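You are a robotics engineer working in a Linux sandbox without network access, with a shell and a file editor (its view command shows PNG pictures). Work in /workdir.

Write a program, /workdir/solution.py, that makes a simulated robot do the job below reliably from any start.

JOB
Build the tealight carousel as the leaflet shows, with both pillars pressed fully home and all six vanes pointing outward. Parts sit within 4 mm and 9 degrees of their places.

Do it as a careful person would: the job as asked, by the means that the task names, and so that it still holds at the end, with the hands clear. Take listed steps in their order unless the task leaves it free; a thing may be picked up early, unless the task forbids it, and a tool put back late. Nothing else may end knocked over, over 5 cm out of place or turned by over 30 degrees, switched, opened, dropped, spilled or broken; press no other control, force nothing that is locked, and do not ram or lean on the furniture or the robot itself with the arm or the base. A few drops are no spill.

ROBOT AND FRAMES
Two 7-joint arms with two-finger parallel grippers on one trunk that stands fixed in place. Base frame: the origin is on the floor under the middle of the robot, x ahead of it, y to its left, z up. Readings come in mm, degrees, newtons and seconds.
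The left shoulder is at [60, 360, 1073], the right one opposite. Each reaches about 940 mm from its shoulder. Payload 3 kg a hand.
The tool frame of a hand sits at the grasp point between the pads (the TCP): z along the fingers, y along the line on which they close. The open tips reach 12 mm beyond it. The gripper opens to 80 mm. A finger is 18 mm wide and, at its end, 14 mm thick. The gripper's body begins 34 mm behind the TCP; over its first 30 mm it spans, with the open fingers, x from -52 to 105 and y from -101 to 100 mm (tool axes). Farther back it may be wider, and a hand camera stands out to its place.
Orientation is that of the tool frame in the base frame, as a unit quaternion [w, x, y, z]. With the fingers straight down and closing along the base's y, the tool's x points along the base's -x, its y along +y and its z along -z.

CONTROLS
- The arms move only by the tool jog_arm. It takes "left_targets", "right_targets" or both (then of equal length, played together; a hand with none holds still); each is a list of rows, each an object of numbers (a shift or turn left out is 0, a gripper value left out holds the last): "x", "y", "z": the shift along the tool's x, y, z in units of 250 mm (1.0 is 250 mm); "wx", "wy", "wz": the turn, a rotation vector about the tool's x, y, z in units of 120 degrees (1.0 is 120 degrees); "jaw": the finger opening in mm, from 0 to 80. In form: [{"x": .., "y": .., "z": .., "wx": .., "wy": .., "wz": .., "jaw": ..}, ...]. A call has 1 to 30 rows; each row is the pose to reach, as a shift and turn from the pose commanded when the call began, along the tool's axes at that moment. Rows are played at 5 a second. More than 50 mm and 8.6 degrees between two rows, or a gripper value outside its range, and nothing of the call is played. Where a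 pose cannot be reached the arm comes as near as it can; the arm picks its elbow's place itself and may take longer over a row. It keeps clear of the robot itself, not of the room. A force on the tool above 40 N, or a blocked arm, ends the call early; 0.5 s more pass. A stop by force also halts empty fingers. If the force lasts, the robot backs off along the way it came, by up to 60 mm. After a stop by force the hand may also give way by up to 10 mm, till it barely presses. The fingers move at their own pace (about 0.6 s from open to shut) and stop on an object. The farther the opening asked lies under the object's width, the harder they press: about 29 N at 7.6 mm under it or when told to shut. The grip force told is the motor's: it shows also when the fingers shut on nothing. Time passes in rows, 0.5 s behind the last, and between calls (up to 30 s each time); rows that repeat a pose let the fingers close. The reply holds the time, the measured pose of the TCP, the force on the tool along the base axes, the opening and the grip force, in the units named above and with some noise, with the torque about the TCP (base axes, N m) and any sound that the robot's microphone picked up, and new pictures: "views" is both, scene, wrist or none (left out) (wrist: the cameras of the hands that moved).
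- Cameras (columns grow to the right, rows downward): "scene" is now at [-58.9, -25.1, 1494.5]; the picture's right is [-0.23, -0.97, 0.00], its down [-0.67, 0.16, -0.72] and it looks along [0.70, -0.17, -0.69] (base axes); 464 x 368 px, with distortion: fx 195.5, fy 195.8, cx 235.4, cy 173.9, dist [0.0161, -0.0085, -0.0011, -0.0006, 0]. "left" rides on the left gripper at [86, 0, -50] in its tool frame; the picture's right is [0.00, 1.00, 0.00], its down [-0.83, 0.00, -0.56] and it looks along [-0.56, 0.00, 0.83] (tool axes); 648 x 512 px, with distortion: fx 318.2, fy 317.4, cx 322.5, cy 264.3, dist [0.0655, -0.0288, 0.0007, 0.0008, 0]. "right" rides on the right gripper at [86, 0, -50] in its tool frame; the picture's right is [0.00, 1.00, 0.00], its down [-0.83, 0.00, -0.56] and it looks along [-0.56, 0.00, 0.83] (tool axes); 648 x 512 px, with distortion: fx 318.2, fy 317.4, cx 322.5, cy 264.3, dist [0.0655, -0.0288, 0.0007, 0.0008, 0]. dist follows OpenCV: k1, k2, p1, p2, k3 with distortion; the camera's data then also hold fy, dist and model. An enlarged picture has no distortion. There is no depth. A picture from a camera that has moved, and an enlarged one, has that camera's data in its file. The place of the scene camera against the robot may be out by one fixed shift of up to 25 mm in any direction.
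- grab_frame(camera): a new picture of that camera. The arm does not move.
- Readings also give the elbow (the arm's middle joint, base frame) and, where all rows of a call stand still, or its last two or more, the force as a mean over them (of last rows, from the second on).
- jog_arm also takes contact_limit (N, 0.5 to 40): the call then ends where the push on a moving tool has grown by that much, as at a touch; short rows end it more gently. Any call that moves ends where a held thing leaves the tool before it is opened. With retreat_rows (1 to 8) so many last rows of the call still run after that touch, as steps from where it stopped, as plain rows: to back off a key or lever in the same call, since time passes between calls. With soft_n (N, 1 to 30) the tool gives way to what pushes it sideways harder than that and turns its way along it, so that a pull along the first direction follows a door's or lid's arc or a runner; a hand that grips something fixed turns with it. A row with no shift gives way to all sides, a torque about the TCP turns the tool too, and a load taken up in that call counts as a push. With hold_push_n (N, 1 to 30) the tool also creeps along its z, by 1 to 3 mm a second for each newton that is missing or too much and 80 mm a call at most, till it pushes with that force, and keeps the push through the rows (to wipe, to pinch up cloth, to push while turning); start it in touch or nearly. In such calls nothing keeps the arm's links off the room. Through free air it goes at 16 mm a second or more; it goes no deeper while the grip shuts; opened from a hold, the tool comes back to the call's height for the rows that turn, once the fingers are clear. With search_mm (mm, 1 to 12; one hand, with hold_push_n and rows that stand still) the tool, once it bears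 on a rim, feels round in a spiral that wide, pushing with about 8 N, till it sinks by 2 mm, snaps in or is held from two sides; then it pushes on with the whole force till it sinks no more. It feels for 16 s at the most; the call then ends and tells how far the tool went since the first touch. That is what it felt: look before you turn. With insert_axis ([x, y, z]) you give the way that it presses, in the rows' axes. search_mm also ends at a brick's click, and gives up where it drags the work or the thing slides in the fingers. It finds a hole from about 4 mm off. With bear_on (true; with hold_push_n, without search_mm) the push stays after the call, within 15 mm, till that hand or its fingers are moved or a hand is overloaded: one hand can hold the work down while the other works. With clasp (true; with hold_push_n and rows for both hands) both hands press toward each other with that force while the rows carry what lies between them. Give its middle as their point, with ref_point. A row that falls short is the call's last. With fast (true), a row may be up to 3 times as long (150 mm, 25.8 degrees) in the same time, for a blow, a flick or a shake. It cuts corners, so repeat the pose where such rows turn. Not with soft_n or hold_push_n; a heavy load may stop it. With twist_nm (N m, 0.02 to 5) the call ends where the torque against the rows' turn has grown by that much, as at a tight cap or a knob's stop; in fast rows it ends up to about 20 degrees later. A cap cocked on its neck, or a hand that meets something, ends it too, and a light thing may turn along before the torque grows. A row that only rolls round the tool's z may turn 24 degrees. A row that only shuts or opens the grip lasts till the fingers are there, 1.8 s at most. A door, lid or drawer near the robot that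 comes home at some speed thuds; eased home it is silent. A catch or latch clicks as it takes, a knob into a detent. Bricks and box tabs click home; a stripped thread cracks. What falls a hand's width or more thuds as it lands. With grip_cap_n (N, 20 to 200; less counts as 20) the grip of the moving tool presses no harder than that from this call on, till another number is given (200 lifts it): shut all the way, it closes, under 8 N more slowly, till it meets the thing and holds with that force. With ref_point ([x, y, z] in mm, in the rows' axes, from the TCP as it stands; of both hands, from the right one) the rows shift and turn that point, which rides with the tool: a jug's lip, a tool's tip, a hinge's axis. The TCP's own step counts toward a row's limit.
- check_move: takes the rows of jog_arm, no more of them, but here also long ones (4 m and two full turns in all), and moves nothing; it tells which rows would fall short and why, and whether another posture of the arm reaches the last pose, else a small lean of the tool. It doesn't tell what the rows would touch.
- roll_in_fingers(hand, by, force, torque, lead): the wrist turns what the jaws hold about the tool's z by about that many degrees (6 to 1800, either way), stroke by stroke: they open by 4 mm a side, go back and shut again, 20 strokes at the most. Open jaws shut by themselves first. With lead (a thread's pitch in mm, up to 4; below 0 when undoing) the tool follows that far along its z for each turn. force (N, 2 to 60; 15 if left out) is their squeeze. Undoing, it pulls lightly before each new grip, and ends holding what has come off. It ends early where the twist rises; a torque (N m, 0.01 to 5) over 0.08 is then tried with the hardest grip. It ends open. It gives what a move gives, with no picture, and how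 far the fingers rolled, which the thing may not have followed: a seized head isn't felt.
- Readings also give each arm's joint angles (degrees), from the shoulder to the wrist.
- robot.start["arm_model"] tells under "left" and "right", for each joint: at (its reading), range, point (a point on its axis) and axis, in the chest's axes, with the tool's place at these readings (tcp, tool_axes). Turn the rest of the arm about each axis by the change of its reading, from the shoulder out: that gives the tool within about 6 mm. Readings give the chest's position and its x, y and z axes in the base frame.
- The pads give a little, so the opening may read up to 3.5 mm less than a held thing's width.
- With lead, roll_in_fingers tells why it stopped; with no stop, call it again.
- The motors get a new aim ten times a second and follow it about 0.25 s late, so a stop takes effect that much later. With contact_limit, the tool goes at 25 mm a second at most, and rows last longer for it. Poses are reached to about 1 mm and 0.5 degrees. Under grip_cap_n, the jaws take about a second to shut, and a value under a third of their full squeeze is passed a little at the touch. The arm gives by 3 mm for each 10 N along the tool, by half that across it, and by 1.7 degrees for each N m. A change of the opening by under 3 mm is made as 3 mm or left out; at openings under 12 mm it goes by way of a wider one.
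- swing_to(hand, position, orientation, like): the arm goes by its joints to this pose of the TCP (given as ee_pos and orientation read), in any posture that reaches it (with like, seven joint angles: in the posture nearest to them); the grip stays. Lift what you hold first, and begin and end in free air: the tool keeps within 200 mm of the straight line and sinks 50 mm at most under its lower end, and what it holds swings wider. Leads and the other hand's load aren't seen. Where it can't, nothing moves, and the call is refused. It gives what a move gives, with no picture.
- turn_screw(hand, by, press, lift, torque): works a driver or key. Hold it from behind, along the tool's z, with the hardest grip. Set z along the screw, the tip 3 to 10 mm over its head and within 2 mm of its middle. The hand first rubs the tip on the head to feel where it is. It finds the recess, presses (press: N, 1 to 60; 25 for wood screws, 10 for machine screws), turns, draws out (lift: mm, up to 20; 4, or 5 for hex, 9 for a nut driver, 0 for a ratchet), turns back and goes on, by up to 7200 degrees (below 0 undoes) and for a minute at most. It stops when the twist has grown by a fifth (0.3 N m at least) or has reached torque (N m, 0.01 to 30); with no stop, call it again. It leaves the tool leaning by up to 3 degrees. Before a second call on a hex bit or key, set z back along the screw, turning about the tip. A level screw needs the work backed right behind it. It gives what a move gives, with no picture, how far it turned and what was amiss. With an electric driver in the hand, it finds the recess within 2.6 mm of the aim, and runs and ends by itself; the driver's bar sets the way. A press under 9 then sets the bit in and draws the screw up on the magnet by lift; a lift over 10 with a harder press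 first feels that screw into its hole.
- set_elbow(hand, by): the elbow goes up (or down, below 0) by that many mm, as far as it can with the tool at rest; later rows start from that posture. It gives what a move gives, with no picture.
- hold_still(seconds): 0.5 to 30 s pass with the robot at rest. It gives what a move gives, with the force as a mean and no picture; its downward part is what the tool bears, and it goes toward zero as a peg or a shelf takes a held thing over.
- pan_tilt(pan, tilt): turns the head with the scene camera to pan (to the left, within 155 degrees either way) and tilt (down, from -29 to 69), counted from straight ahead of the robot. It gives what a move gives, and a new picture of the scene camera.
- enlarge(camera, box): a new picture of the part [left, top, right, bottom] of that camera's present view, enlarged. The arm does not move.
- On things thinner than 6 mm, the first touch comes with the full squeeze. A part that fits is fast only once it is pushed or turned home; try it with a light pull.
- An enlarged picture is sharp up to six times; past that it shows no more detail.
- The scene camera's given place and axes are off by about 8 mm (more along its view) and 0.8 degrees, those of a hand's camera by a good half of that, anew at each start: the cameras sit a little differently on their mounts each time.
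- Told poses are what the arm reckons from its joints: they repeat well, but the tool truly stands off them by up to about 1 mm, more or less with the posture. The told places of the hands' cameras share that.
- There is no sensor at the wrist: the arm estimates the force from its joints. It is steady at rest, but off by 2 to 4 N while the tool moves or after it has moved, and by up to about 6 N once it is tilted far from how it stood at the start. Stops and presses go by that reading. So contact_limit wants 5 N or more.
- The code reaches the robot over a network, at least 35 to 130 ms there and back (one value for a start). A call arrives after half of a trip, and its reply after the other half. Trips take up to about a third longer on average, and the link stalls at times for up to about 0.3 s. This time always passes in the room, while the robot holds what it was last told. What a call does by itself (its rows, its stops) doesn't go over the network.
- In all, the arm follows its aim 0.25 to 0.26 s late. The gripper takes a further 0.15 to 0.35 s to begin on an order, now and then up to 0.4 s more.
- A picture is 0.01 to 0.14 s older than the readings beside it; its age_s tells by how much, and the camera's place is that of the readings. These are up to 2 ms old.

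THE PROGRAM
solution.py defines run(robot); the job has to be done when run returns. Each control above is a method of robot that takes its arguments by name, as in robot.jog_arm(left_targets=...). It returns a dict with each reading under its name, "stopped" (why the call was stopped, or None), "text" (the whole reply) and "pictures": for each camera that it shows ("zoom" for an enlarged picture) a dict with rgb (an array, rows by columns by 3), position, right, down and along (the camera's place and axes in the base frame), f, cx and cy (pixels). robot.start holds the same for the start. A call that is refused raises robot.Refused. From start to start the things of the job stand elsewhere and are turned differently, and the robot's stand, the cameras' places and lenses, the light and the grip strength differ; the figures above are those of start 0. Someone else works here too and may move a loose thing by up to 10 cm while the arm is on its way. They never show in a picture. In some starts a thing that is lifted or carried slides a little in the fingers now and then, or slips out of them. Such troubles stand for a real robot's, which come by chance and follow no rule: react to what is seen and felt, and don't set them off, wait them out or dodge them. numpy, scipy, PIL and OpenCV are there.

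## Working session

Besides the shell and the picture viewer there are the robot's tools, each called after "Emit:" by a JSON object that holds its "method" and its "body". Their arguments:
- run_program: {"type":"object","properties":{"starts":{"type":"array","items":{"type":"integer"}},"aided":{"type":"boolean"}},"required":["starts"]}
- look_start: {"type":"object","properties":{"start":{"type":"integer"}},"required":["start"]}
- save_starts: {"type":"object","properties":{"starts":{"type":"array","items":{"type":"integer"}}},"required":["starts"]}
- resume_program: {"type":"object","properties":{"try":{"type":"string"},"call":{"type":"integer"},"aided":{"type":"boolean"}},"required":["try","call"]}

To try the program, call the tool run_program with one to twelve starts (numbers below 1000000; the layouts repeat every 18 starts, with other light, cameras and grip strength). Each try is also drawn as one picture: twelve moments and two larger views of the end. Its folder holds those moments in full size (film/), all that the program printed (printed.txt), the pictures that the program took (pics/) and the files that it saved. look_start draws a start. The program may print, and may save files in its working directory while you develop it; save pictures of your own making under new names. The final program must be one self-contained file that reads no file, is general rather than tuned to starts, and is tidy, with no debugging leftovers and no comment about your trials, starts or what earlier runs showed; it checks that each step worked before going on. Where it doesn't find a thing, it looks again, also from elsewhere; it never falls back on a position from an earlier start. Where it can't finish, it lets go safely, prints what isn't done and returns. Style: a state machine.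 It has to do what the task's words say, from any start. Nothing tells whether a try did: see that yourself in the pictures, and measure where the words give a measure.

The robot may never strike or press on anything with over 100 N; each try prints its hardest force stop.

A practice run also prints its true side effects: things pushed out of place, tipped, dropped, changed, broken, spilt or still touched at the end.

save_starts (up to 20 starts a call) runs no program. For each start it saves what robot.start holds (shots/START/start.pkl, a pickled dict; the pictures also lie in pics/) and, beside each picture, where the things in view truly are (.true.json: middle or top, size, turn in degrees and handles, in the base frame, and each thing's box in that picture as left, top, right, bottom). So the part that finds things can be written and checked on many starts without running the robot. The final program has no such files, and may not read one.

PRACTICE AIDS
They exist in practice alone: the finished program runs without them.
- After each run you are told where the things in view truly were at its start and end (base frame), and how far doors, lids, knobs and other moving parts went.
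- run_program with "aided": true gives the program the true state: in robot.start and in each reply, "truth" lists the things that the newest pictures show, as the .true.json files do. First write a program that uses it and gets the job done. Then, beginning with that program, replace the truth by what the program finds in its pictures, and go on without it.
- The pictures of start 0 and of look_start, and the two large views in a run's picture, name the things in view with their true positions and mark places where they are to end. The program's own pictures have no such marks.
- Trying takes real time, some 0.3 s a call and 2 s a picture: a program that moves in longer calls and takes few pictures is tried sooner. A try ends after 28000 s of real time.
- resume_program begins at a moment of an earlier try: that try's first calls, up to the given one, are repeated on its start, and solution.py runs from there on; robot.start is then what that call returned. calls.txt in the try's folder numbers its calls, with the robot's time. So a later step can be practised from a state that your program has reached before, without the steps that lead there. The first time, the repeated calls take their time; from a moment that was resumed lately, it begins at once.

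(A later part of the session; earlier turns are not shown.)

```bash
cd /workdir && ls && ls runs | tail -30 && wc -l src/*.py && du -sh runs
```

```text
build.py
dev
pics
runs
shots
solution.py
src
start0
surv
tab.py
008_start0
009_start0
010_start0
011_start0
012_start2
013_start2
014_start2
015_start2
016_start2
017_start2
018_start2
019_start2
020_start0
020_start11
021_start10
021_start11
021_start12
021_start16
021_start6
021_start7
022_start10
022_start12
022_start6
022_start7
023_start1
023_start12
023_start15
023_start2
023_start5
023_start7
   219 src/a_geometry.py
   241 src/b_parts.py
   216 src/c_vision.py
   181 src/d_search.py
   104 src/e_arm.py
   290 src/f_cell.py
   452 src/g_planner.py
   265 src/h_stock.py
   389 src/i_machine.py
  2357 total
3.0G	runs
```

```bash
cd /workdir && cat dev/lg.py && cat dev/hook.py && cat build.py
```

```text
"""lg.py RUN [a b]: anomalies, or the lines of calls a..b"""
import sys,re,glob
for d in sorted(glob.glob('/workdir/runs/'+sys.argv[1]+'*')):
    L=open(d+'/log.txt').read().split('\n'); print('==',d[14:]); n=0; cur=''
    for l in L:
        m=re.match(r' *(\d+) +\d+s (.*)',l)
        if m: n=int(m[1])
        s=re.sub(r' *(\d+) +\d+s +',r'\1 ',l,count=1); s=re.sub(r'-?\b0\.0\b(?!\d)','0',s)
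        if len(sys.argv)>2:
            if int(sys.argv[2])<=n<=int(sys.argv[3]): print(s[:230])
            continue
        if m and m[2].startswith('APPROACH'): cur=m[2].split()[2]
        sup=[float(x) for x in re.findall(r'[a-z]{3,4} (\d\.\d\d) \[',l)]
        if l.startswith('While') or 'Not in' in l or 'built' in l or 'Error' in l or 'end;' in l or 'dev stop' in l or 'DRAG' in l or 'SQUARE' in l: print(n,s[:130])
        elif 'STOP' in l and 'contact' not in l: print(cur,s[:130])
        elif 'STOP' in l and cur!='pillar': print(cur,s.replace('jog_arm stopped ','')[:70])
        elif sup and min(sup)<0.55: print(s[:170])
        elif 'confirm' in l and 'gone [] moved []' not in l: print(s[:250])
# ---- dev hook: log, overlays, checkpoints ----
import pickle, time, os, base64
np.set_printoptions(precision=1, suppress=True, linewidth=220)
class DEV: most = 0; calls = 0; n = 0; t = 0; b = None; stop = None; resume = None; pics = True; t0 = time.time(); cpu = 0
def f1(v): return '[' + ' '.join('%.1f' % x for x in np.ravel(v)) + ']'
_print = print
def log(*a):
    with open('log.txt', 'a') as f: _print('%3d %4.0fs' % (DEV.calls, DEV.t), *a, file=f)
def print(*a):
    _print(DEV.calls, *a)
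    with open('log.txt', 'a') as f: _print(*a, file=f)
class Proxy:
    def __init__(s, r): s._r = r; s.start = r.start; s.Refused = r.Refused
    def __getattr__(s, name):
        def f(**k):
            try: rep = getattr(s._r, name)(**k)
            except s.Refused as e:
                log('   REFUSED', name, str(e)[:120], {a: np.round(b, 2).tolist() for a, b in k.items() if a in ('position', 'orientation', 'like')}, [(h.name, f1(h.posture)) for h in DEV.b.cell.hands]); raise
            DEV.calls += 1; dt = rep.get('t', DEV.t) - DEV.t; DEV.t = rep.get('t', DEV.t)
            if name == 'swing_to':
                c = DEV.b.cell; h = getattr(c, k['hand']); got = np.array(rep[k['hand'] + '_joint angles'])
                if np.abs(got - k['like']).max() > 4: log('   POSTURE', h.name, 'off', f1(got - k['like']))
                with open('swings.pkl', 'ab') as f_: pickle.dump(dict(call=DEV.calls, hand=h.name, a=h.posture, like=np.array(k['like']), b=got, dt=time.process_time() - DEV.cpu, t=dt, stopped=rep['stopped'], sound=rep['text'][-400:],
                    hands=[(x.posture, x.opening, x.load and x.load.shape.name, x.load and x.grip) for x in c.hands], parts=[(p.shape.name, p.pose) for p in c.at_rest()]), f_)
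            DEV.cpu = time.process_time()
            for l in rep['text'].split('\n'):
                if 'leant' in l or 'fell short' in l or 'falls short' in l or 'short of' in l: log('   TEXT', name, l[:160])
            snd = [l for l in rep['text'].split('\n') if 'sound' in l.lower() or 'heard' in l.lower() or 'microphone' in l.lower()]
            if snd: log('   SOUND', name, snd[0][:100])
            if rep.get('stopped'): log('   STOP', name, rep['stopped'][:110].replace('the force on the tool changed by as much as was asked', 'contact').split(';')[0])
            DEV.last = rep
            return rep
        return f
_fit = fit
def fit(loose, views, scene, reaches=(3.0, 1.2, 0.6), drift=None, mounts=False):
    before = {b: b.pose for b in loose}; piv = {b: b.pivot for b in loose}
    out = _fit(loose, views, scene, reaches, drift, mounts)
    if drift and DEV.b and not isinstance(reaches, tuple):
        DEV.n += 1; s = DEV.b.seat; txt = []
        for b in loose:
            txt.append('%s %.2f %s' % (b.shape.name[:4], out[0][b], f1(step_between(HERE, inverse(piv[b]) @ b.pose @ inverse(before[b]) @ piv[b]))))
            if s and b.shape is s.shape and length(origin(b.pose) - origin(s.pose())) < 120: txt[-1] += ' misfit ' + f1(s.misfit(b.pose))
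        log('   m%03d' % DEV.n, ' | '.join(txt), 'drift', f1(step_between(views[-1].pose, views[-1].fitted)[:3]) if len(views) > 1 else '')
        ims = []
        for v in views:
            keep, v.pose = v.pose, v.fitted; im = np.clip(v.rgb[..., ::-1] * 1.2, 0, 255).astype('u1').copy()
            for b in loose:
                pts = outline(b, v, scene, 300)[0]
                if len(pts):
                    for x, y in v.project(carry(b.pose, pts))[0]: cv2.circle(im, (int(x * 16), int(y * 16)), 9, (255, 255, 0), -1, cv2.LINE_AA, 4)
            v.pose = keep; im = im[::-1, ::-1].copy(); cv2.putText(im, 'm%d %s' % (DEV.n, v.hand), (4, 18), 0, 0.6, (0, 255, 255), 1); ims.append(cv2.resize(im, (648, 512)))
        cv2.imwrite('m%03d.jpg' % DEV.n, np.hstack(ims), [1, 88])
        if DEV.pics:
            pickle.dump(dict(loose=[(b.shape.name, before[b], b.grip, loose[b], b.pose) for b in loose], scene=[(b.shape.name, b.pose) for b in scene if b not in loose], reaches=reaches, drift=drift,
                views=[dict(jpg=cv2.imencode('.webp', v.rgb.astype('u1'), [cv2.IMWRITE_WEBP_QUALITY, 97])[1], f=v.focal, cx=v.middle[0], cy=v.middle[1], pose=v.pose, hand=v.hand, cast=v.cast) for v in views],
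                hands=[(h.name, h.tool, h.opening) for h in DEV.b.cell.hands]), open('m%03d.pkl' % DEV.n, 'wb'))
    return out
_slide = Cell.slide
def slide(self, hand, goal, stride=20.0, **g):
    f0 = hand.force; r = _slide(self, hand, goal, stride, **g); e = step_between(goal, hand.tool)
    if r or length(e) > 1.0 or length(hand.force - f0) > 5 or stride <= 2: log('   slide', hand.name, 'off', f1(e), 'F', f1(f0), f1(hand.force))
    return r
Cell.slide = slide
_follow = Cell.follow
def follow(self, hand, way):
    for leg in way:
        a = hand.posture; _jog = self.jog
        def jog(h, tools, **k):
            t = DEV.t; r = _jog(h, tools, **k); d = h.arm.apart(h.posture, leg[-1]); e = step_between(tools[-1], h.tool)
            with open('legs.pkl', 'ab') as f_: pickle.dump(dict(call=DEV.calls, hand=h.name, a=a, like=leg[-1], b=h.posture, rows=len(leg), t=DEV.t - t, e=e, d=d), f_)
            if d > 25 or length(e) > 2.5: log('   LEG', h.name, len(leg), 'apart %.0f' % d, f1(a), f1(leg[-1]), 'off', f1(h.posture - leg[-1]), f1(e))
            return r
        self.jog = jog
        try: _follow(self, hand, [leg])
        finally: del self.jog
Cell.follow = follow
def snapshot(b):
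    c = b.cell
    return dict(start=DEV.start, hands=[(h.mount_error, h.cast) for h in c.hands], anchor=c.fixtures[0].pose, parts=[(p.shape.name, p.pose) for p in c.parts],
                seats=[(c.parts.index(s.part) if s.part else None, s.pressed) for s in b.seats], calls=DEV.calls, n=DEV.n)
def pack(v): return dict(jpg=cv2.imencode('.webp', v.rgb.astype('u1'), [cv2.IMWRITE_WEBP_QUALITY, 97])[1], f=v.focal, cx=v.middle[0], cy=v.middle[1], pose=v.pose, hand=v.hand, cast=v.cast,
                        blockers=[(b.shape.name, b.pose, [(l.corners) for l in b.shape.lumps]) for b in v.blockers])
_confirm = Stock.confirm
def confirm(self, views):
    pickle.dump(dict(cp=snapshot(DEV.b), views=[pack(v) for v in views], held=[i for i, p in enumerate(self.cell.parts) if p.grip is not None]), open('sv%03d.pkl' % DEV.calls, 'wb'))
    before = {p: p.pose for p in self.cell.parts}; _confirm(self, views)
    if before: log('   confirm: gone', [(p.shape.name, f1(origin(q))) for p, q in before.items() if p not in self.cell.parts], 'moved', [(p.shape.name, f1(step_between(before[p], p.pose))) for p in self.cell.parts if length(origin(p.pose) - origin(before[p])) > 2])
Stock.confirm = confirm
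_register = Stock.register
def register(self, hand, *parts):
    _register(self, hand, *parts); s = DEV.b.seat; at = parts[0].centre if parts else origin(s.pose()) if s else origin(hand.tool)
    log('   sag', hand.name, 'tool', f1(step_between(hand.told, hand.tool)), 'there', f1(carry(hand.sag, at)[0] - at))
Stock.register = register
_search = search
def search(shape, *a, **k):
    f = _search(shape, *a, **k)
    if f.score < 1.1 or DEV.b.stock.surveys > 1: log('   search', shape.name, 'colour %.2f edges %.2f doubt %.2f' % f[1:], f1(origin(f.pose)), 'tilt %.0f' % angle(f.pose[:3, 2], Z))
    return f
def wrap(name):
    f = getattr(Builder, name)
    def g(self):
        c = self.cell; DEV.b = self; extra = ''
        if name == 'choose' and not any(h.load for h in c.hands):
            pickle.dump(snapshot(self), open('cp%03d.pkl' % DEV.calls, 'wb'))
            if DEV.stop and DEV.stop(self): log('dev stop'); return None
        if name == 'recover' and self.mishaps > DEV.most: log('dev stop: mishaps'); return None
        p = self.plan
        if name == 'approach':
            tool = p.part.pose @ p.approach
            extra = '%s %s cost %.1f at %s tilt %.0f w %.1f skew %s part tilt %.0f' % (p.hand.name, p.part.shape.name, p.cost, f1(origin(tool)), angle(tool[:3, 2], -Z), p.width, f1(rotvec(inverse(p.grip) @ p.approach)), angle(p.part.pose[:3, 2], Z))
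        if name == 'drag': extra = '%s %s cost %.1f at %s pull %s' % (p.touch.hand.name, p.touch.part.shape.name, p.cost, f1(origin(p.touch.part.pose @ p.touch.approach)), f1(p.pull))
        if name in ('insert', 'put_down', 'hand_over'): extra = '%s cost %.1f opening %.1f' % (self.hand.name, p.cost, self.hand.opening)
        if name not in ('choose', 'route', 'grasp', 'release'): log(name.upper(), extra)
        r = f(self)
        if name == 'survey': log('   parts', len(c.parts), 'seated', sum(s.part is not None for s in self.seats), 'top %.1f' % c.top, f1(origin(c.fixtures[0].pose)))
        if name == 'finish':
            for q in c.parts: log('  ', q.shape.name, f1(q.centre), 'tilt %.1f yaw %.1f' % (angle(q.pose[:3, 2], Z), heading(q.pose))) if not q.seat or q.shape in (BASE, TURNTABLE, HUB) else 0
        return r
    g.__name__ = name; setattr(Builder, name, g)
for _n in 'survey choose drag square_up approach grasp route put_down hand_over insert release press spin recover finish'.split(): wrap(_n)
def run(robot):
    robot = Proxy(robot); cp = DEV.resume and pickle.loads(base64.b64decode(DEV.resume))
    if cp: robot.start = cp['start']
    DEV.start = {k: v for k, v in robot.start.items() if k not in ('pictures', 'text')}
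    DEV.start['pictures'] = {k: dict(p, rgb=np.zeros(p['rgb'].shape[:2] + (0,), 'u1')) for k, p in robot.start['pictures'].items()}
    b = Builder(robot)
    if cp:
        c = b.cell; DEV.calls, DEV.n = cp['calls'], cp['n']; SH = {S.name: S for S in KIT}
        for h, (m, k) in zip(c.hands, cp['hands']): h.mount_error, h.cast = m, k
        c.fixtures = [Body(S, cp['anchor']) for S in (RACKS, BENCH, SURROUNDINGS)]; c.top = cp['anchor'][2, 3]; c.parts = [Body(SH[n], p) for n, p in cp['parts']]
        for s, (i, pr) in zip(b.seats, cp['seats']): s.fill(None if i is None else c.parts[i]); s.pressed = pr
        c.settle(); b.stock.surveys = 1; real = b.survey
        def first(): b.survey = real; return b.choose
        b.survey = first
    if 'prepare' in globals(): prepare(b)
    b.run(); print('end; real %.0f s, cpu %.0f s, mishaps %d' % (time.time() - DEV.t0, time.process_time(), b.mishaps))
"""build.py [final] [cp=path] [stop=expr] [extra.py]"""
import glob,sys,base64
t='\n\n'.join(open(f).read() for f in sorted(glob.glob('/workdir/src/*.py')))
if 'final' not in sys.argv:
    t+='\n\n'+open('/workdir/dev/hook.py').read()
    for a in sys.argv[1:]:
        if a.startswith('cp='): t+='\nDEV.resume=%r\n'%base64.b64encode(open(a[3:],'rb').read())
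        elif a.startswith('stop='): t+='\nDEV.stop=lambda b: %s\n'%a[5:]
        elif a.startswith('most='): t+='\nDEV.most=%s\n'%a[5:]
        else: t+='\n'+open(a).read()
open('/workdir/solution.py','w').write(t); compile(t,'solution.py','exec')
print(t.count('\n'),'lines')
```

```bash
cd /workdir && rm -rf runs/00* runs/01* && cat src/i_machine.py
```

```text
# ---------------------------------------------------------------------------------------------------------------------
# The state machine
# ---------------------------------------------------------------------------------------------------------------------

HOVER, NEAR = 25.0, 4.0
TOUCH, PRESS, DRAG_PUSH = 8.0, 30.0, 5.0
MOST_TWIST = 30.0
MOST_PICKS, MOST_MISHAPS = 10, 25
# Where an insertion is tried in turn: along and across the sight of the camera that looks on from the side.
TRIALS = [(0, 0), (0, 0), (2, 0), (-2, 0), (0, 2), (0, -2), (4, 0), (-4, 0), (0, 4), (0, -4)]
# Where the parts that spin freely are taken to turn them: height and width.
SPIN_GRIPS = {TURNTABLE: (SPINDLE_TOP - 6, 5.6), HUB: (HUB_TOP + 25, 16.0)}


class Builder:
    """Each state is a method that does one step, checks it and returns the next state."""

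    def __init__(self, robot):
        self.cell = Cell(robot)
        self.seats = leaflet()
        self.stock, self.planner = Stock(self.cell, self.seats), Planner(self.cell)
        self.seat = self.hand = self.plan = self.outlook = None
        self.picks, self.spins, self.mishaps, self.inspected = {}, {}, 0, False

    def run(self):
        state = self.survey
        while state:
            try:
                state = state()
            except Mishap as mishap:
                print(f"While in state '{state.__name__}': {mishap}.")
                self.mishaps += 1
                state = self.recover if self.mishaps < MOST_MISHAPS else self.finish

    # States

    def survey(self):
        self.stock.survey()
        if not self.seats[0].part:
            raise Mishap("the base is not in sight")
        self.inspected = True
        return self.choose

    def choose(self):
        """Settles on the next step of the leaflet."""
        cell = self.cell
        seat = self.seat = self.next_seat()
        if seat and not seat.part:
            self.outlook = self.planner.outlook(seat.shape, seat.pose(), seat.depth + HOVER)
        for hand in cell.hands:
            if hand.load:
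                self.hand = hand
                return self.route
        if seat is None:
            return self.survey if not self.inspected else self.spin if self.spin_needed() else self.finish
        if seat.part:
            return self.press
        if self.spin_needed():
            return self.spin
        self.picks[seat] = self.picks.get(seat, 0) + 1
        if self.picks[seat] > MOST_PICKS:
            return self.finish
        parts = [part for part in cell.parts if part.shape is seat.shape and not part.seat]
        if not parts:
            raise Mishap(f"no {seat.shape.name} is in sight")
        goals = [other.pose() for other in self.seats if other.shape is seat.shape and not other.part]
        self.plan = self.planner.next_pick(parts, goals, self.outlook[0])
        if self.plan.cost > min(costs.min() for costs in self.outlook[0].values()) + AWKWARD:
            drag = self.planner.drag(self.plan.part, self.outlook[0])
            if drag.cost < min(self.plan.cost, BLOCKED):
                self.plan = drag
                return self.drag
        if self.plan.cost >= BLOCKED:
            raise Mishap(f"there is no way to get at a {seat.shape.name}")
        return self.approach

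    def approach(self):
        """Brings the open hand before the part, and looks whether that lies as it was thought to."""
        cell, pick = self.cell, self.plan
        hand, part, expected = pick.hand, pick.part, pick.part.pose @ pick.approach
        cell.set_jaws(hand, pick.opening + PLAY)
        self.go_near(hand, backed(expected), pick.posture)
        self.look_at(hand, part)
        self.hand, self.inspected = hand, False
        if length(step_between(expected, part.pose @ pick.approach)) > 6:
            return self.choose
        return self.square_up if pick.skew[2] > MOST_TWIST else self.grasp

    def square_up(self):
        """Turns a part that lies too much askew for a grasp, by half shutting the fingers around it."""
        cell, pick = self.cell, self.plan
        cell.slide_freely(pick.hand, backed(pick.part.pose @ pick.approach, 2.0), 5.0, contact_limit=TOUCH)
        cell.set_jaws(pick.hand, span(pick.width, pick.skew[0], 5.0))
        self.open_and_leave(pick.hand)
        cell.parts.remove(pick.part)
        return self.survey

    def drag(self):
        """Pulls a flat part out of a corner."""
        cell, (_, touch, pull) = self.cell, self.plan
        hand, part = touch.hand, touch.part
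        cell.set_jaws(hand, 0)
        self.go_near(hand, backed(part.pose @ touch.approach), touch.posture)
        self.look_at(hand, part)
        cell.slide_freely(hand, raised(part.pose @ touch.approach, 3.0), 5.0, contact_limit=TOUCH)
        cell.press_down(hand, DRAG_PUSH, np.zeros(3), 8)
        cell.press_down(hand, DRAG_PUSH, pull, 25)
        cell.slide(hand, raised(hand.tool, DRAG_LIFT), 5.0)
        cell.slide(hand, backed(hand.tool, BACK_OFF - DRAG_LIFT))
        cell.parts.remove(part)
        return self.survey

    def grasp(self):
        cell, pick, hand, part = self.cell, self.plan, self.hand, self.plan.part
        self.planner.failures.append(part.pose @ pick.approach)
        self.close_on(hand, part, pick.approach, pick.width)
        part.pose = hand.tool @ inverse(pick.grip)
        hand.take(part)
        cell.slide_freely(hand, raised(hand.tool), 8.0)
        roll, _, twist = pick.skew
        if not self.sees(hand, part, np.add(IN_FINGERS, (twist / 20, roll / 20, 0, roll / 4, 0, twist / 4))):
            cell.slide(hand, raised(hand.tool, -LIFT), 4.0, contact_limit=TOUCH)
            self.let_go(hand)
            raise Mishap(f"the {part.shape.name} didn't lie in the fingers as it should")
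        self.planner.failures.pop()
        return self.route

    def route(self):
        """Chooses for the load between its seat, a stop on the table and the other hand."""
        planner, hand, seat = self.planner, self.hand, self.seat
        shape, other = hand.load.shape, self.cell.other(hand)
        if seat is None or seat.shape is not shape or seat.part:
            options = [(planner.stop(hand, np.zeros(len(shape.usual))), self.put_down)]
        else:
            held, lying = self.outlook
            spins = GRASPS[shape].spins
            needs_spin = (shape in SPIN_GRIPS) * (heading(spins).round() % (360 / max(shape.symmetry, 1)) != 0)
            options = [(planner.seating(hand, seat.pose() @ spins, 3.0 * needs_spin, seat.depth + HOVER), self.insert)]
            if STOP_COST + lying.min(initial=np.inf) < options[0][0].cost:
                options.append((planner.stop(hand, lying), self.put_down))
            if SWAP_COST + held[other].min() < min(plan.cost for plan, _ in options):
                options.append((planner.swap(hand, held), self.hand_over))
        self.plan, state = min(options, key=lambda option: option[0].cost)
        if self.plan.cost >= BLOCKED:
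            raise Mishap(f"there is no way on for the {shape.name}")
        return state

    def put_down(self):
        hand, move, part = self.hand, self.plan, self.hand.load
        self.go_near(hand, raised(move.pose) @ hand.grip, move.posture)
        self.sees(hand, part, IN_FINGERS)
        self.cell.slide(hand, raised(move.pose, -1.5) @ hand.grip, 4.0, contact_limit=TOUCH)
        self.let_go(hand)
        part.pose = move.pose
        return self.choose

    def hand_over(self):
        cell, swap, giver, part = self.cell, self.plan, self.hand, self.hand.load
        taker = cell.other(giver)
        cell.set_jaws(taker, swap.width + PLAY)
        cell.travel(giver, swap.giver)
        cell.travel(taker, swap.taker)
        self.stock.register(taker, part)
        if not self.sees(taker, part, (2, 2, 2, 2, 6, 2), giver):
            raise Mishap(f"the {part.shape.name} can't be made out between the hands")
        self.close_on(taker, part, swap.grip, swap.width)
        giver.drop()
        taker.take(part)
        self.hand = taker
        self.open_and_leave(giver)
        self.sees(taker, part, IN_FINGERS)
        cell.park(giver)
        return self.route

    def insert(self):
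        """Lines the load up over each gate of its seat and lowers it through, feeling for anything in the way."""
        cell, hand, seat, move = self.cell, self.hand, self.seat, self.plan
        spin = inverse(seat.pose()) @ move.pose

        def tool_at(height, offset=(0, 0, 0)):
            return shift(offset) @ seat.pose(height) @ spin @ hand.grip

        def line_up(gate, offset):
            for _ in range(3):
                cell.slide_freely(hand, tool_at(gate + NEAR, offset), 5.0, contact_limit=2 * TOUCH)
                self.measure_seat(hand.load, gate)
                error = step_between(tool_at(gate + NEAR, offset) @ inverse(hand.grip), hand.load.pose)
                if length(error * (1, 1, 0, 0.4, 0.4, 0.2)) < 0.7:
                    break

        def passes(gate, goal, offset):
            line_up(gate, offset)
            if goal > 0:
                cell.slide(hand, tool_at(gate - 8, offset), 2.0, contact_limit=TOUCH)
            if goal < 0 or seat.misfit(hand.load.pose)[1] < gate - 6:
                cell.slide(hand, tool_at(goal, offset), 2.0, contact_limit=TOUCH * (2 if seat.shape is PILLAR else 1))
            return seat.misfit(hand.load.pose)[1] < max(goal, 0) + (seat.depth / 2 if seat.shape is PILLAR else 1.5)

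        hover = tool_at(seat.depth + HOVER)
        # From straight above, the beam hides its pins from the hand's own camera.
        self.go_near(hand, shift(-50 * X) @ hover @ shift(35 * X) if seat.shape is BEAM else hover, move.posture)
        self.stock.register(hand)
        if seat.shape is BEAM:
            self.stock.measure({guide.part: BUILT_IN[guide.shape] for guide in seat.guides}, [hand], seat.sights())
            cell.slide_freely(hand, tool_at(seat.depth + HOVER), contact_limit=2 * TOUCH)
        self.post_observer(hand, move.posture)
        self.measure_seat(hand.load, seat.depth + HOVER / 2)
        if length(step_between(hand.tool, tool_at(seat.depth + HOVER))) > 18:
            raise Mishap(f"the {seat.shape.name} or its place has moved")
        sight = unit((origin(seat.pose()) - origin(cell.other(hand).camera)) * (1, 1, 0))
        offsets = np.array(TRIALS) @ (sight, np.cross(Z, sight))
        for gate, goal in zip(seat.gates, [gate + NEAR for gate in seat.gates[1:]] + [-0.8]):
            if not any(passes(gate, goal, offset) for offset in offsets):
                cell.slide(hand, tool_at(seat.depth + HOVER))
                raise Mishap(f"the {seat.shape.name} won't go in")
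        return self.release

    def release(self):
        cell, hand, seat, part = self.cell, self.hand, self.seat, self.hand.load
        self.let_go(hand)
        self.measure_seat(part, 0.0)
        if not seat.holds(part):
            raise Mishap(f"the {seat.shape.name} doesn't sit right")
        seat.fill(part)
        return self.choose

    def press(self):
        """Presses the pillar home with a fingertip on its pin."""
        cell, seat = self.cell, self.seat
        self.picks[seat] = self.picks.get(seat, 0) + 1
        if self.picks[seat] > MOST_PICKS:
            return self.finish
        pick = self.planner.poke(seat.part, (PILLAR_HEIGHT + PIN_HEIGHT) * Z)
        if pick.cost >= BLOCKED:
            raise Mishap("there is no way to get at the top of the pillar")
        hand = self.hand = pick.hand
        cell.set_jaws(hand, 0)
        self.go_near(hand, backed(seat.part.pose @ pick.approach), pick.posture)
        self.stock.register(hand)
        cell.slide_freely(hand, backed(seat.part.pose @ pick.approach, 3.0), 8.0, contact_limit=TOUCH)
        cell.press_down(hand, PRESS, np.zeros(3), 20)
        seat.part.pose = seat.pose(np.clip(seat.misfit(hand.tool @ inverse(pick.grip))[1], 0, seat.depth))
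        cell.slide(hand, backed(hand.tool))
        self.post_observer(hand, hand.posture)
        self.measure_seat(seat.part, 0.0)
        seat.pressed = seat.misfit(seat.part.pose)[1] < 0.8
        self.inspected = False
        return self.choose

    def spin(self):
        """Turns the turntable or the hub on its axis."""
        cell, (seat, degrees) = self.cell, self.spin_needed()
        part, self.spins[seat] = seat.part, self.spins.get(seat, 0) + 1
        degrees, pick = min(((way, self.planner.spin(part, *SPIN_GRIPS[part.shape], way))
                             for way in {degrees, degrees - 360 * np.sign(degrees) * (abs(degrees) > 120)}),
                            key=lambda option: option[1].cost)
        if pick.cost >= BLOCKED:
            raise Mishap(f"there is no way to turn the {part.shape.name}")
        hand = self.hand = pick.hand
        cell.set_jaws(hand, pick.width + PLAY)
        self.go_near(hand, backed(part.pose @ pick.grip), pick.posture)
        self.stock.register(hand)
        points = around(carry(part.pose, HUB_TOP * Z)[0], 50)
        self.stock.measure({part: BUILT_IN[part.shape]}, [hand], np.vstack([points, origin(part.pose @ pick.grip)]))
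        self.close_on(hand, part, pick.grip, pick.width)
        turned = part.pose @ about(Z, np.linspace(0, degrees, int(abs(degrees) / 7) + 3))
        if cell.jog(hand, turned @ inverse(part.pose) @ hand.tool):
            raise Mishap(f"the {part.shape.name} won't turn")
        part.move_to(turned[-1])
        self.open_and_leave(hand)
        self.stock.measure({part: BUILT_IN[part.shape]}, [hand], points)
        self.inspected = False
        return self.choose

    def recover(self):
        """Gets the hands out of whatever they were in the middle of."""
        cell = self.cell
        for hand in cell.hands:
            if not hand.load and cell.gap(hand) < PLAY / 2 + 2:
                self.open_and_leave(hand)
            for _ in range(4):
                if cell.gap(hand) < PLAY / 2:
                    cell.slide(hand, raised(hand.tool, 20.0), 5.0, contact_limit=2 * TOUCH)
        for hand in cell.hands:
            if hand.load and not self.sees(hand, hand.load, np.multiply(IN_FINGERS, 2)) and self.finds_stop(hand):
                return self.put_down
        return self.survey

    def finish(self):
        for hand in self.cell.hands:
            try:
                if hand.load and self.finds_stop(hand):
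                    self.put_down()
                self.cell.park(hand)
            except Mishap as mishap:
                print(f"While clearing the hands: {mishap}.")
        missing = [seat.shape.name for seat in self.seats if not seat.done]
        print("Not in place: " + ", ".join(missing) + "." if missing else "The carousel is built.")

    # What the states share

    def next_seat(self):
        """An open seat of the leaflet's first unfinished step.

        Of the trees' seats it is the nearer one, of the vanes' the one that least overhangs the way to the loose vanes.
        """
        seats = [seat for seat in self.seats if not seat.done]
        seats = [seat for seat in seats if seat.shape is seats[0].shape]
        spots = [part.centre - 60 * X for part in self.cell.at_rest() if part.shape is VANE and not part.seat]

        def drawback(seat):
            if seat.shape is VANE:
                return sum(np.exp(-length((carry(seat.pose(), 80 * X)[0] - spot)[:2]) / 60) for spot in spots)
            return seat.pose()[0, 3] if seat.shape is TREE else 0

        return min(seats, key=drawback, default=None)

    def spin_needed(self):
        """The seat whose part has to be turned before the next step, and by how much.

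        A tree's hole has to face the robot. Before the hub goes on and at the end, the leaflet's picture counts.
        """
        shape = self.seat.shape if self.seat else None
        if shape in (TREE, HUB, None):
            seat = self.seat.parent if shape else self.seats[-1].parent
            degrees = heading(inverse(seat.part.pose) @ seat.pose()) + np.arange(0, 360, 90 if shape is TREE else 360 / seat.shape.symmetry)
            degrees = (degrees + 180) % 360 - 180
            costs = (seat.part.pose @ about(Z, degrees) @ self.seat.place)[:, 0, 3] if shape is TREE else np.abs(degrees)
            if abs(degrees[costs.argmin()]) > (15 if shape is TREE else 3) and self.spins.get(seat, 0) < 4:
                return seat, degrees[costs.argmin()]
        return None

    def finds_stop(self, hand):
        """Plans to put the hand's load down anywhere on the table, and tells whether that can be done."""
        self.hand, self.plan = hand, self.planner.stop(hand, np.zeros(len(hand.load.shape.usual)))
        return self.plan.cost < BLOCKED

    def go_near(self, hand, tool, posture):
        """Brings the tool to a pose near the one that it has in the posture."""
        self.cell.travel(hand, hand.arm.solve(tool[None], posture[None])[0][0], posture)

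    def close_on(self, hand, part, approach, width):
        self.cell.slide_freely(hand, part.pose @ approach, 5.0, contact_limit=TOUCH)
        self.cell.set_jaws(hand, 0)
        if not width - 4.5 < hand.opening < width + 3:
            raise Mishap(f"the {hand.name} fingers stand at {hand.opening:.1f} mm, not on the {part.shape.name}")

    def let_go(self, hand):
        hand.drop()
        self.open_and_leave(hand)

    def open_and_leave(self, hand):
        self.cell.set_jaws(hand, min(hand.opening + PLAY, 80))
        self.cell.slide(hand, backed(hand.tool), 8.0)

    def look_at(self, hand, part):
        if not self.sees(hand, part, RESTING):
            self.cell.parts.remove(part)
            raise Mishap(f"the {part.shape.name} is not where it was")

    def sees(self, hand, part, slack, *helpers):
        """Measures the part, and tells whether the pictures bear its pose out."""
        support = self.stock.measure({part: slack}, [hand, *helpers], around(part.centre, part.shape.radius + 12))
        return support[part] > SEEN

    def post_observer(self, hand, posture):
        """Brings the other hand's camera to where it sees the seat from the side."""
        seat, observer = self.seat, self.cell.other(hand)
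        leaving = hand.arm.solve(backed(hand.arm.forward(posture))[None], posture[None])[0][0]
        vantages = self.planner.vantage(observer, seat.sights(), seat.part, [posture, leaving])
        if not any(self.cell.try_travel(observer, vantage) for vantage in vantages):
            raise Mishap(f"the {observer.name} camera can't get a view")
        self.stock.register(observer)

    def measure_seat(self, part, height):
        """Measures the part against what bears it, with both cameras."""
        seat, hand = self.seat, self.hand
        loose = {guide.part: BUILT_IN[guide.shape] for guide in seat.guides}
        loose[part], reach = (IN_FINGERS, 3.0) if hand.load else (LET_GO, 5.0)
        points = np.vstack([around(origin(seat.pose(height)), 45), seat.sights(), carry(part.pose, part.shape.corners)])
        support = self.stock.measure(loose, [hand, self.cell.other(hand)], points, reach)
        if support.pop(part) < 0.42:
            raise Mishap(f"the {part.shape.name} is not where it should be")
        if max(support.values()) < 0.42:
            raise Mishap(f"the place for the {part.shape.name} is not where it was")


def run(robot):
    Builder(robot).run()
```

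```bash
cd /workdir && cat src/h_stock.py && python3 dev/lg.py 023_start5
```

```text
# ---------------------------------------------------------------------------------------------------------------------
# The leaflet: which part goes where, in its order
# ---------------------------------------------------------------------------------------------------------------------

RING_DEPTH, PIN_DEPTH, TRUNK_DEPTH, SPINDLE_DEPTH = 4.5, 20.7, 6.0, 15.7
PIN_HEIGHT = PILLAR.corners[:, 2].max() - PILLAR_HEIGHT
KIT = {BASE: 1, BEAM: 1, PILLAR: 2, TURNTABLE: 1, HUB: 1, TEALIGHT: 4, FINIAL: 2, TREE: 2, VANE: 6}


class Seat:
    """The place of a part on the part in the parent seat. The depth is how far the two slide into each other."""

    def __init__(self, shape, parent=None, place=HERE, depth=0.0):
        self.shape, self.parent, self.place, self.depth = shape, parent, place, depth
        self.guides, self.gates, self.children = [parent], [depth], []
        self.part, self.pressed = None, False
        if parent:
            parent.children.append(self)

    @property
    def done(self):
        return self.part is not None and (self.pressed or self.shape is not PILLAR)

    def fill(self, part):
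        if self.part:
            self.part.seat = None
        self.part, self.pressed = part, self.pressed and part is self.part
        if part:
            part.seat = self

    def pose(self, height=0.0):
        """The pose of its part at that height over home."""
        return self.parent.part.pose @ self.place @ shift(height * Z)

    def sights(self):
        """The points that have to be in view while the part goes in."""
        rim = circle(22, 6, corners=8) if self.shape is TEALIGHT else circle(8, 4, corners=4)
        return carry(self.pose(self.depth), [(0, 0, 2), (0, 0, 25), *rim])

    def misfit(self, pose):
        """How far aside, how high and how askew a part at this pose is."""
        spins = GRASPS[self.shape].spins
        steps = step_between(self.pose() @ spins, pose)
        step = steps[length(steps[:, 3:]).argmin()]
        return length(step[:2]), step[2], length(step[3:5] if spins is ALL_ROUND else step[3:])

    def holds(self, part):
        aside, height, askew = self.misfit(part.pose)
        return aside < 2.5 and askew < 7 and -3 < height < (self.depth if self.shape is PILLAR else 2.5)


class BeamSeat(Seat):
    """The beam first passes the spindle's tip, wherever that leans, and then the pins of the pillars."""

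    def __init__(self, base, turntable, pillars):
        place = shift((BASE_TOP + PILLAR_HEIGHT) * Z)
        super().__init__(BEAM, base, place, SPINDLE_TOP - PIN_DEPTH - PILLAR_HEIGHT)
        self.guides, self.gates = [turntable, *pillars], [self.depth, PIN_HEIGHT]

    def pose(self, height=0.0):
        turntable, *pillars = (seat.part for seat in self.guides)
        pins = np.array([carry(pillar.pose, (PILLAR_HEIGHT + PIN_HEIGHT) * Z)[0] for pillar in pillars])
        along = unit((pins[1] - pins[0]) * (1, 1, 0))
        pose = frame(along, np.cross(Z, along), Z, pins.mean(0) + (height - PIN_HEIGHT) * Z)
        if height > self.depth - 15:
            pose[:2, 3] = carry(turntable.pose, SPINDLE_TOP * Z)[0, :2]
        return pose

    def sights(self):
        pins = carry(self.pose(), [(x, 0, z) for x in (-PILLAR_X, 0, PILLAR_X) for z in (4, PIN_HEIGHT + 2)])
        return np.vstack([pins, super().sights()])


def leaflet():
    base = Seat(BASE)
    tealights = [Seat(TEALIGHT, base, shift((*ring, BASE_TOP + RING_HEIGHT - RING_DEPTH)), RING_DEPTH) for ring in RINGS]
    turntable = Seat(TURNTABLE, base, shift((BASE_TOP - PIN_DEPTH) * Z) @ about(Z, 90.0), PIN_DEPTH)
    trees = [Seat(TREE, turntable, shift((x, 0, DISC_TOP - TRUNK_DEPTH)), TRUNK_DEPTH) for x in (-TREE_X, TREE_X)]
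    pillars = [Seat(PILLAR, base, shift((x, 0, BASE_TOP)), -PILLAR.corners[:, 2].min()) for x in (-PILLAR_X, PILLAR_X)]
    beam = BeamSeat(base, turntable, pillars)
    finials = [Seat(FINIAL, pillar, shift((PILLAR_HEIGHT + BEAM_TOP) * Z), PIN_HEIGHT - BEAM_TOP) for pillar in pillars]
    hub = Seat(HUB, turntable, shift((SPINDLE_TOP - SPINDLE_DEPTH) * Z) @ about(Z, 90.0), SPINDLE_DEPTH)
    vanes = [Seat(VANE, hub, place, -VANE.corners[:, 2].min()) for place in VANE_SEATS]
    return [base, *tealights, turntable, *trees, *pillars, beam, *finials, hub, *vanes]


# ---------------------------------------------------------------------------------------------------------------------
# Taking stock: where everything is
# ---------------------------------------------------------------------------------------------------------------------

USUAL_TOP = 740.0
IN_REACH = np.array([(530, -660), (980, 200.0)])
SURE, SEEN = 0.8, 0.53

# How far a thing may be from where it is thought to be.
RESTING, LET_GO = (3, 3, 0.8, 2, 2, 6), (1.5, 1.5, 1.5, 4, 4, 4)
IN_FINGERS = (1.5, 0.4, 1.5, 0.7, 6, 0.7)
BUILT_IN = {BASE: (1.5, 1.5, 0.4, 0.1, 0.1, 1), TURNTABLE: (1, 1, 0.5, 1, 1, 5), PILLAR: (1, 1, 0.5, 0.4, 0.4, 0.01),
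            HUB: (1.5, 1.5, 0.8, 2, 2, 5)}

# Hand, place of the tool, its turn and its lean: first counted from the robot, then from the racks.
FIRST_LOOKS = [("left", (640, 180, 1050), 0, 0), ("right", (630, -160, 1050), 0, 0),
               ("right", (630, -380, 1050), 0, 0), ("left", (640, 0, 1050), 0, 0)]
CLOSER_LOOKS = [("left", (5, 155, 310), 180, 15), ("left", (-35, 125, 310), -90, 0), ("right", (-15, -435, 300), 0, 0),
                ("right", (-35, -355, 310), -88, 0), ("right", (-25, -205, 310), 88, 0)]


class Stock:
    """Keeps the cell's knowledge of the bench in step with the pictures."""

    def __init__(self, cell, seats):
        self.cell, self.seats, self.surveys = cell, seats, 0

    def survey(self):
        """Looks over the whole bench, from other places each time, and accounts for all parts."""
        cell = self.cell
        views = self.overlook(FIRST_LOOKS, np.zeros(3))
        calibrated = bool(cell.fixtures)
        if not calibrated:
            for hand in cell.hands:
                self.learn_camera(hand, [view for view in views if view.hand == hand.name])
            self.find_bench(views)
        views += self.overlook(CLOSER_LOOKS, origin(cell.fixtures[0].pose))
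        self.surveys += 1
        self.confirm(views)
        self.assign(views)
        for shape in KIT:
            while self.is_missing(shape) and self.find(shape, views):
                if not calibrated and shape in (BASE, PILLAR, HUB):
                    self.calibrate(views)
        if not calibrated:
            self.calibrate(views)
        self.assign(views)

    def overlook(self, looks, anchor):
        cell, views = self.cell, []
        for name, place, yaw, lean in looks:
            hand = getattr(cell, name)
            jitter = RANDOM.uniform(-1, 1, 6) * (30, 30, 0, 0, 0, 25) * min(self.surveys, 1)
            tool = nudged(shift(anchor + place) @ about(Y, -lean) @ about(Z, yaw) @ DOWNWARD, jitter)
            posture = cell.clear_posture(hand, tool)
            if posture is not None and cell.try_travel(hand, posture):
                view = cell.look(hand)
                view.blockers += [Body(holder.load.shape, holder.load.pose) for holder in cell.hands if holder.load]
                view.pads = Body(OPEN_PADS, hand.tool)
                views.append(view)
        return views

    @staticmethod
    def learn_camera(hand, views):
        """Finds the camera's colour cast from the mat, and roughly its true place from the hand's own pads."""
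        spots = np.column_stack([RANDOM.uniform((570, -500), (900, 50), (3000, 2)), np.full(3000, USUAL_TOP)])
        pixels = [view.project(spots)[0] for view in views]
        tones = [sample(view.rgb, at[None])[0, view.shows(at)] for view, at in zip(views, pixels)]
        hand.cast = np.median(chroma(np.concatenate(tones)), axis=0)
        for view in views:
            view.cast = hand.cast
        offsets = np.array(list(itertools.product((-6, 0, 6), repeat=3)))
        hand.mount_error = hand.mount_error @ camera_error([view.pads for view in views], views, [], offsets)

    def register(self, hand, *parts):
        """Finds the hand's sag by a look at the parts, or else at what has been built."""
        parts = parts or [seat.part for seat in self.seats if seat.part and seat.shape not in (TREE, VANE)]
        view = self.cell.look(hand, np.vstack([around(part.centre, part.shape.radius + 8) for part in parts]))
        offsets = np.array(list(itertools.product((-6, 0, 6), (-6, 0, 6), (0,))))
        error = camera_error(parts, [view], self.cell.scene(), offsets)
        hand.reckon(hand.told, hand.camera @ error @ inverse(hand.camera) @ hand.sag)

    def find_bench(self, views):
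        found = search(RACKS, views, [], IN_REACH, shift(USUAL_TOP * Z))
        if found.score < SURE - 0.2:
            self.surveys += 1
            raise Mishap("the racks are not in sight")
        self.cell.fixtures = [Body(shape, found.pose) for shape in (RACKS, BENCH, SURROUNDINGS)]
        self.calibrate(views)

    def calibrate(self, views):
        """Fits the cameras' places on the hands together with all that has been found."""
        cell, racks = self.cell, self.cell.fixtures[0]
        evidence = [Evidence(view, RACKS, cell.parts) for view in views]
        racks.pose = max((on_edges(RACKS, racks.pose @ shift(x * X), views, evidence, cell.parts, (3, 3, 2, 0.1, 0.1, 1))
                          for x in (-8, 0, 8)), key=lambda find: find.score).pose
        loose = {body: (5, 5, 4, 0.1, 0.1, 3) if body.shape in (RACKS, BASE) else (4, 4, 3, 2, 2, 5)
                 for body in [racks] + cell.parts} | {view.pads: FIXED for view in views}
        errors = fit(loose, views, cell.scene(), (6.0, 3.0, 2.0, 1.2), mounts=True)[1]
        for hand in cell.hands:
            hand.mount_error = hand.mount_error @ errors[hand.name]
        for view in views:
            view.pose = view.pose @ errors[view.hand]
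        cell.top = np.percentile([carry(body.pose, body.shape.corners)[:, 2].min() for body in [racks] + cell.parts], 35)
        for body in cell.fixtures:
            body.pose = shift((*origin(racks.pose)[:2], cell.top))

    def find(self, shape, views):
        """Adds the likeliest further part of this shape, if the views leave little doubt of it."""
        cell = self.cell
        area = origin(cell.fixtures[0].pose)[:2] + np.array([(-260, -620), (185, 200)])
        found = search(shape, views, cell.at_rest(), area, cell.fixtures[0].pose)
        if found.score > SURE:
            cell.parts.append(Body(shape, found.pose))
        return found.score > SURE

    def confirm(self, views):
        """Fits the parts where they were last seen, and forgets those that are no longer there."""
        cell = self.cell
        built = [seat.part for seat in self.seats if seat.part]
        for part in built + [part for part in cell.parts if part not in built and part.grip is None]:
            if part.shape is BASE and not self.is_there(part, views):
                part.move_to(search(BASE, views, cell.at_rest(*built), IN_REACH, cell.fixtures[0].pose).pose)
            if part.seat and part.shape in (BASE, TURNTABLE, HUB):
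                self.align(part, views)
            if not self.is_there(part, views):
                cell.parts.remove(part)

    def is_there(self, part, views):
        """Whether the views show the part's outline. If so, it is fitted to that."""
        before = part.pose
        seen = fit({part: BUILT_IN.get(part.shape, RESTING) if part.seat else RESTING}, views, self.cell.at_rest(),
                   (4.0, 2.0, 1.0))[0][part] > SEEN
        if not seen:
            part.move_to(before)
        return seen

    def align(self, part, views):
        """Finds how a round part is turned: by what is built on it, or else by its holes."""
        riders = [rider for rider in part.riders if rider.shape in (TEALIGHT, TREE, VANE)]
        if riders:
            evidence = [Evidence(view, riders[0].shape, self.cell.at_rest(*riders)) for view in views]
            yaws = np.arange(-180, 180.0)
            poses = part.pose @ about(Z, yaws)
            scores = np.mean([rating(rider.shape, poses @ inverse(part.pose) @ rider.pose, evidence, 4.0)
                              for rider in riders], 0)
            part.move_to(poses[(scores - 0.03 * (yaws != 0) - np.abs(yaws) / 1800).argmax()])
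        else:
            part.move_to(spun(part.shape, part.pose, views))

    def assign(self, views):
        """Tells from the parts' poses which seats are filled, and looks in the open ones for parts that are missing."""
        cell = self.cell
        for seat in self.seats:
            parts = [part for part in cell.at_rest() if part.shape is seat.shape]
            if seat.parent:
                ready = all(guide.part for guide in seat.guides)
                parts = [part for part in parts if ready and seat.holds(part)]
                if ready and not parts and self.is_missing(seat.shape):
                    part = Body(seat.shape, seat.pose())
                    parts = [part] if self.is_there(part, views) and seat.holds(part) else []
                    cell.parts += parts
            seat.fill(parts[0] if parts else None)

    def is_missing(self, shape):
        return sum(part.shape is shape for part in self.cell.parts) < KIT[shape]

    def measure(self, loose, hands, points, reach=3.0):
        """Fits the loose parts to close-ups of the points, as the first of the hands reckons. Returns their support."""
        cell = self.cell
        views = [cell.look(hand, points) for hand in hands]
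        drift = {hand.name: 1.2 for hand in hands[1:]} | {hands[0].name: 0.05}
        for part in loose:
            catch_up(part, loose[part], views, cell.scene(), drift)
        support = fit(loose, views, cell.scene(), np.geomspace(reach, 0.6, 3), drift)[0]
        for hand in cell.hands:
            if hand.load in loose:
                hand.take(hand.load)
        return support
== 023_start5
32 search beam colour 0.05 edges 0.72 doubt 0.00 [593.6 -136.6 740.1] tilt 1
tealight 128 STOP in row 6 (right hand): contact
tealight 142 STOP in row 6 (right hand): contact
tealight 147 STOP jog_arm stopped in row 6 (right hand): the force on the tool passed its limit at 40 N (the readings are from after the
tealight 152 STOP in row 5 (right hand): contact
tealight 166 STOP in row 6 (right hand): contact
tealight 171 STOP in row 5 (right hand): contact
tealight 180 STOP in row 5 (right hand): contact
tealight 185 STOP in row 5 (right hand): contact
186 While in state 'insert': the tealight won't go in.
224 confirm: gone [] moved [('tealight', '[0.3 0.2 -2.3 2.1 1.7 -8.3]')]
224 search beam colour 0.29 edges 0.87 doubt 0.00 [593.4 -136.6 738.9] tilt 1
tealight 260 STOP in row 6 (right hand): contact
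tealight 265 STOP in row 5 (right hand): contact
tealight 283 STOP in row 5 (right hand): contact
tealight 288 STOP in row 6 (right hand): contact
tealight 293 STOP in row 5 (right hand): contact
tealight 302 STOP in row 6 (right hand): contact
302 While in state 'insert': the tealight won't go in.
376 While in state 'insert': the right hand was held up: None.
tealight 439 STOP in row 5 (right hand): contact
tealight 448 STOP in row 5 (right hand): contact
tealight 457 STOP in row 5 (right hand): contact
tealight 483 STOP in row 6 (right hand): contact
tealight 488 STOP in row 5 (right hand): contact
tealight 497 STOP in row 5 (right hand): contact
tealight 502 STOP in row 5 (right hand): contact
503 While in state 'insert': the tealight won't go in.
tealight 564 STOP in row 5 (right hand): contact
tealight 582 STOP in row 5 (right hand): contact
tealight 596 STOP in row 6 (right hand): contact
tealight 601 STOP in row 5 (right hand): contact
tealight 606 STOP in row 6 (right hand): contact
tealight 615 STOP in row 6 (right hand): contact
615 While in state 'insert': the tealight won't go in.
tealight 665 STOP in row 6 (right hand): contact
tealight 675 STOP in row 5 (right hand): contact
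tealight 680 STOP in row 5 (right hand): contact
tealight 689 STOP in row 5 (right hand): contact
tealight 703 STOP in row 5 (right hand): contact
tealight 712 STOP in row 5 (right hand): contact
tealight 721 STOP in row 5 (right hand): contact
731 While in state 'insert': the tealight won't go in.
731 731 dev stop: mishaps
731 end; real 697 s, cpu 114 s, mishaps 6
```

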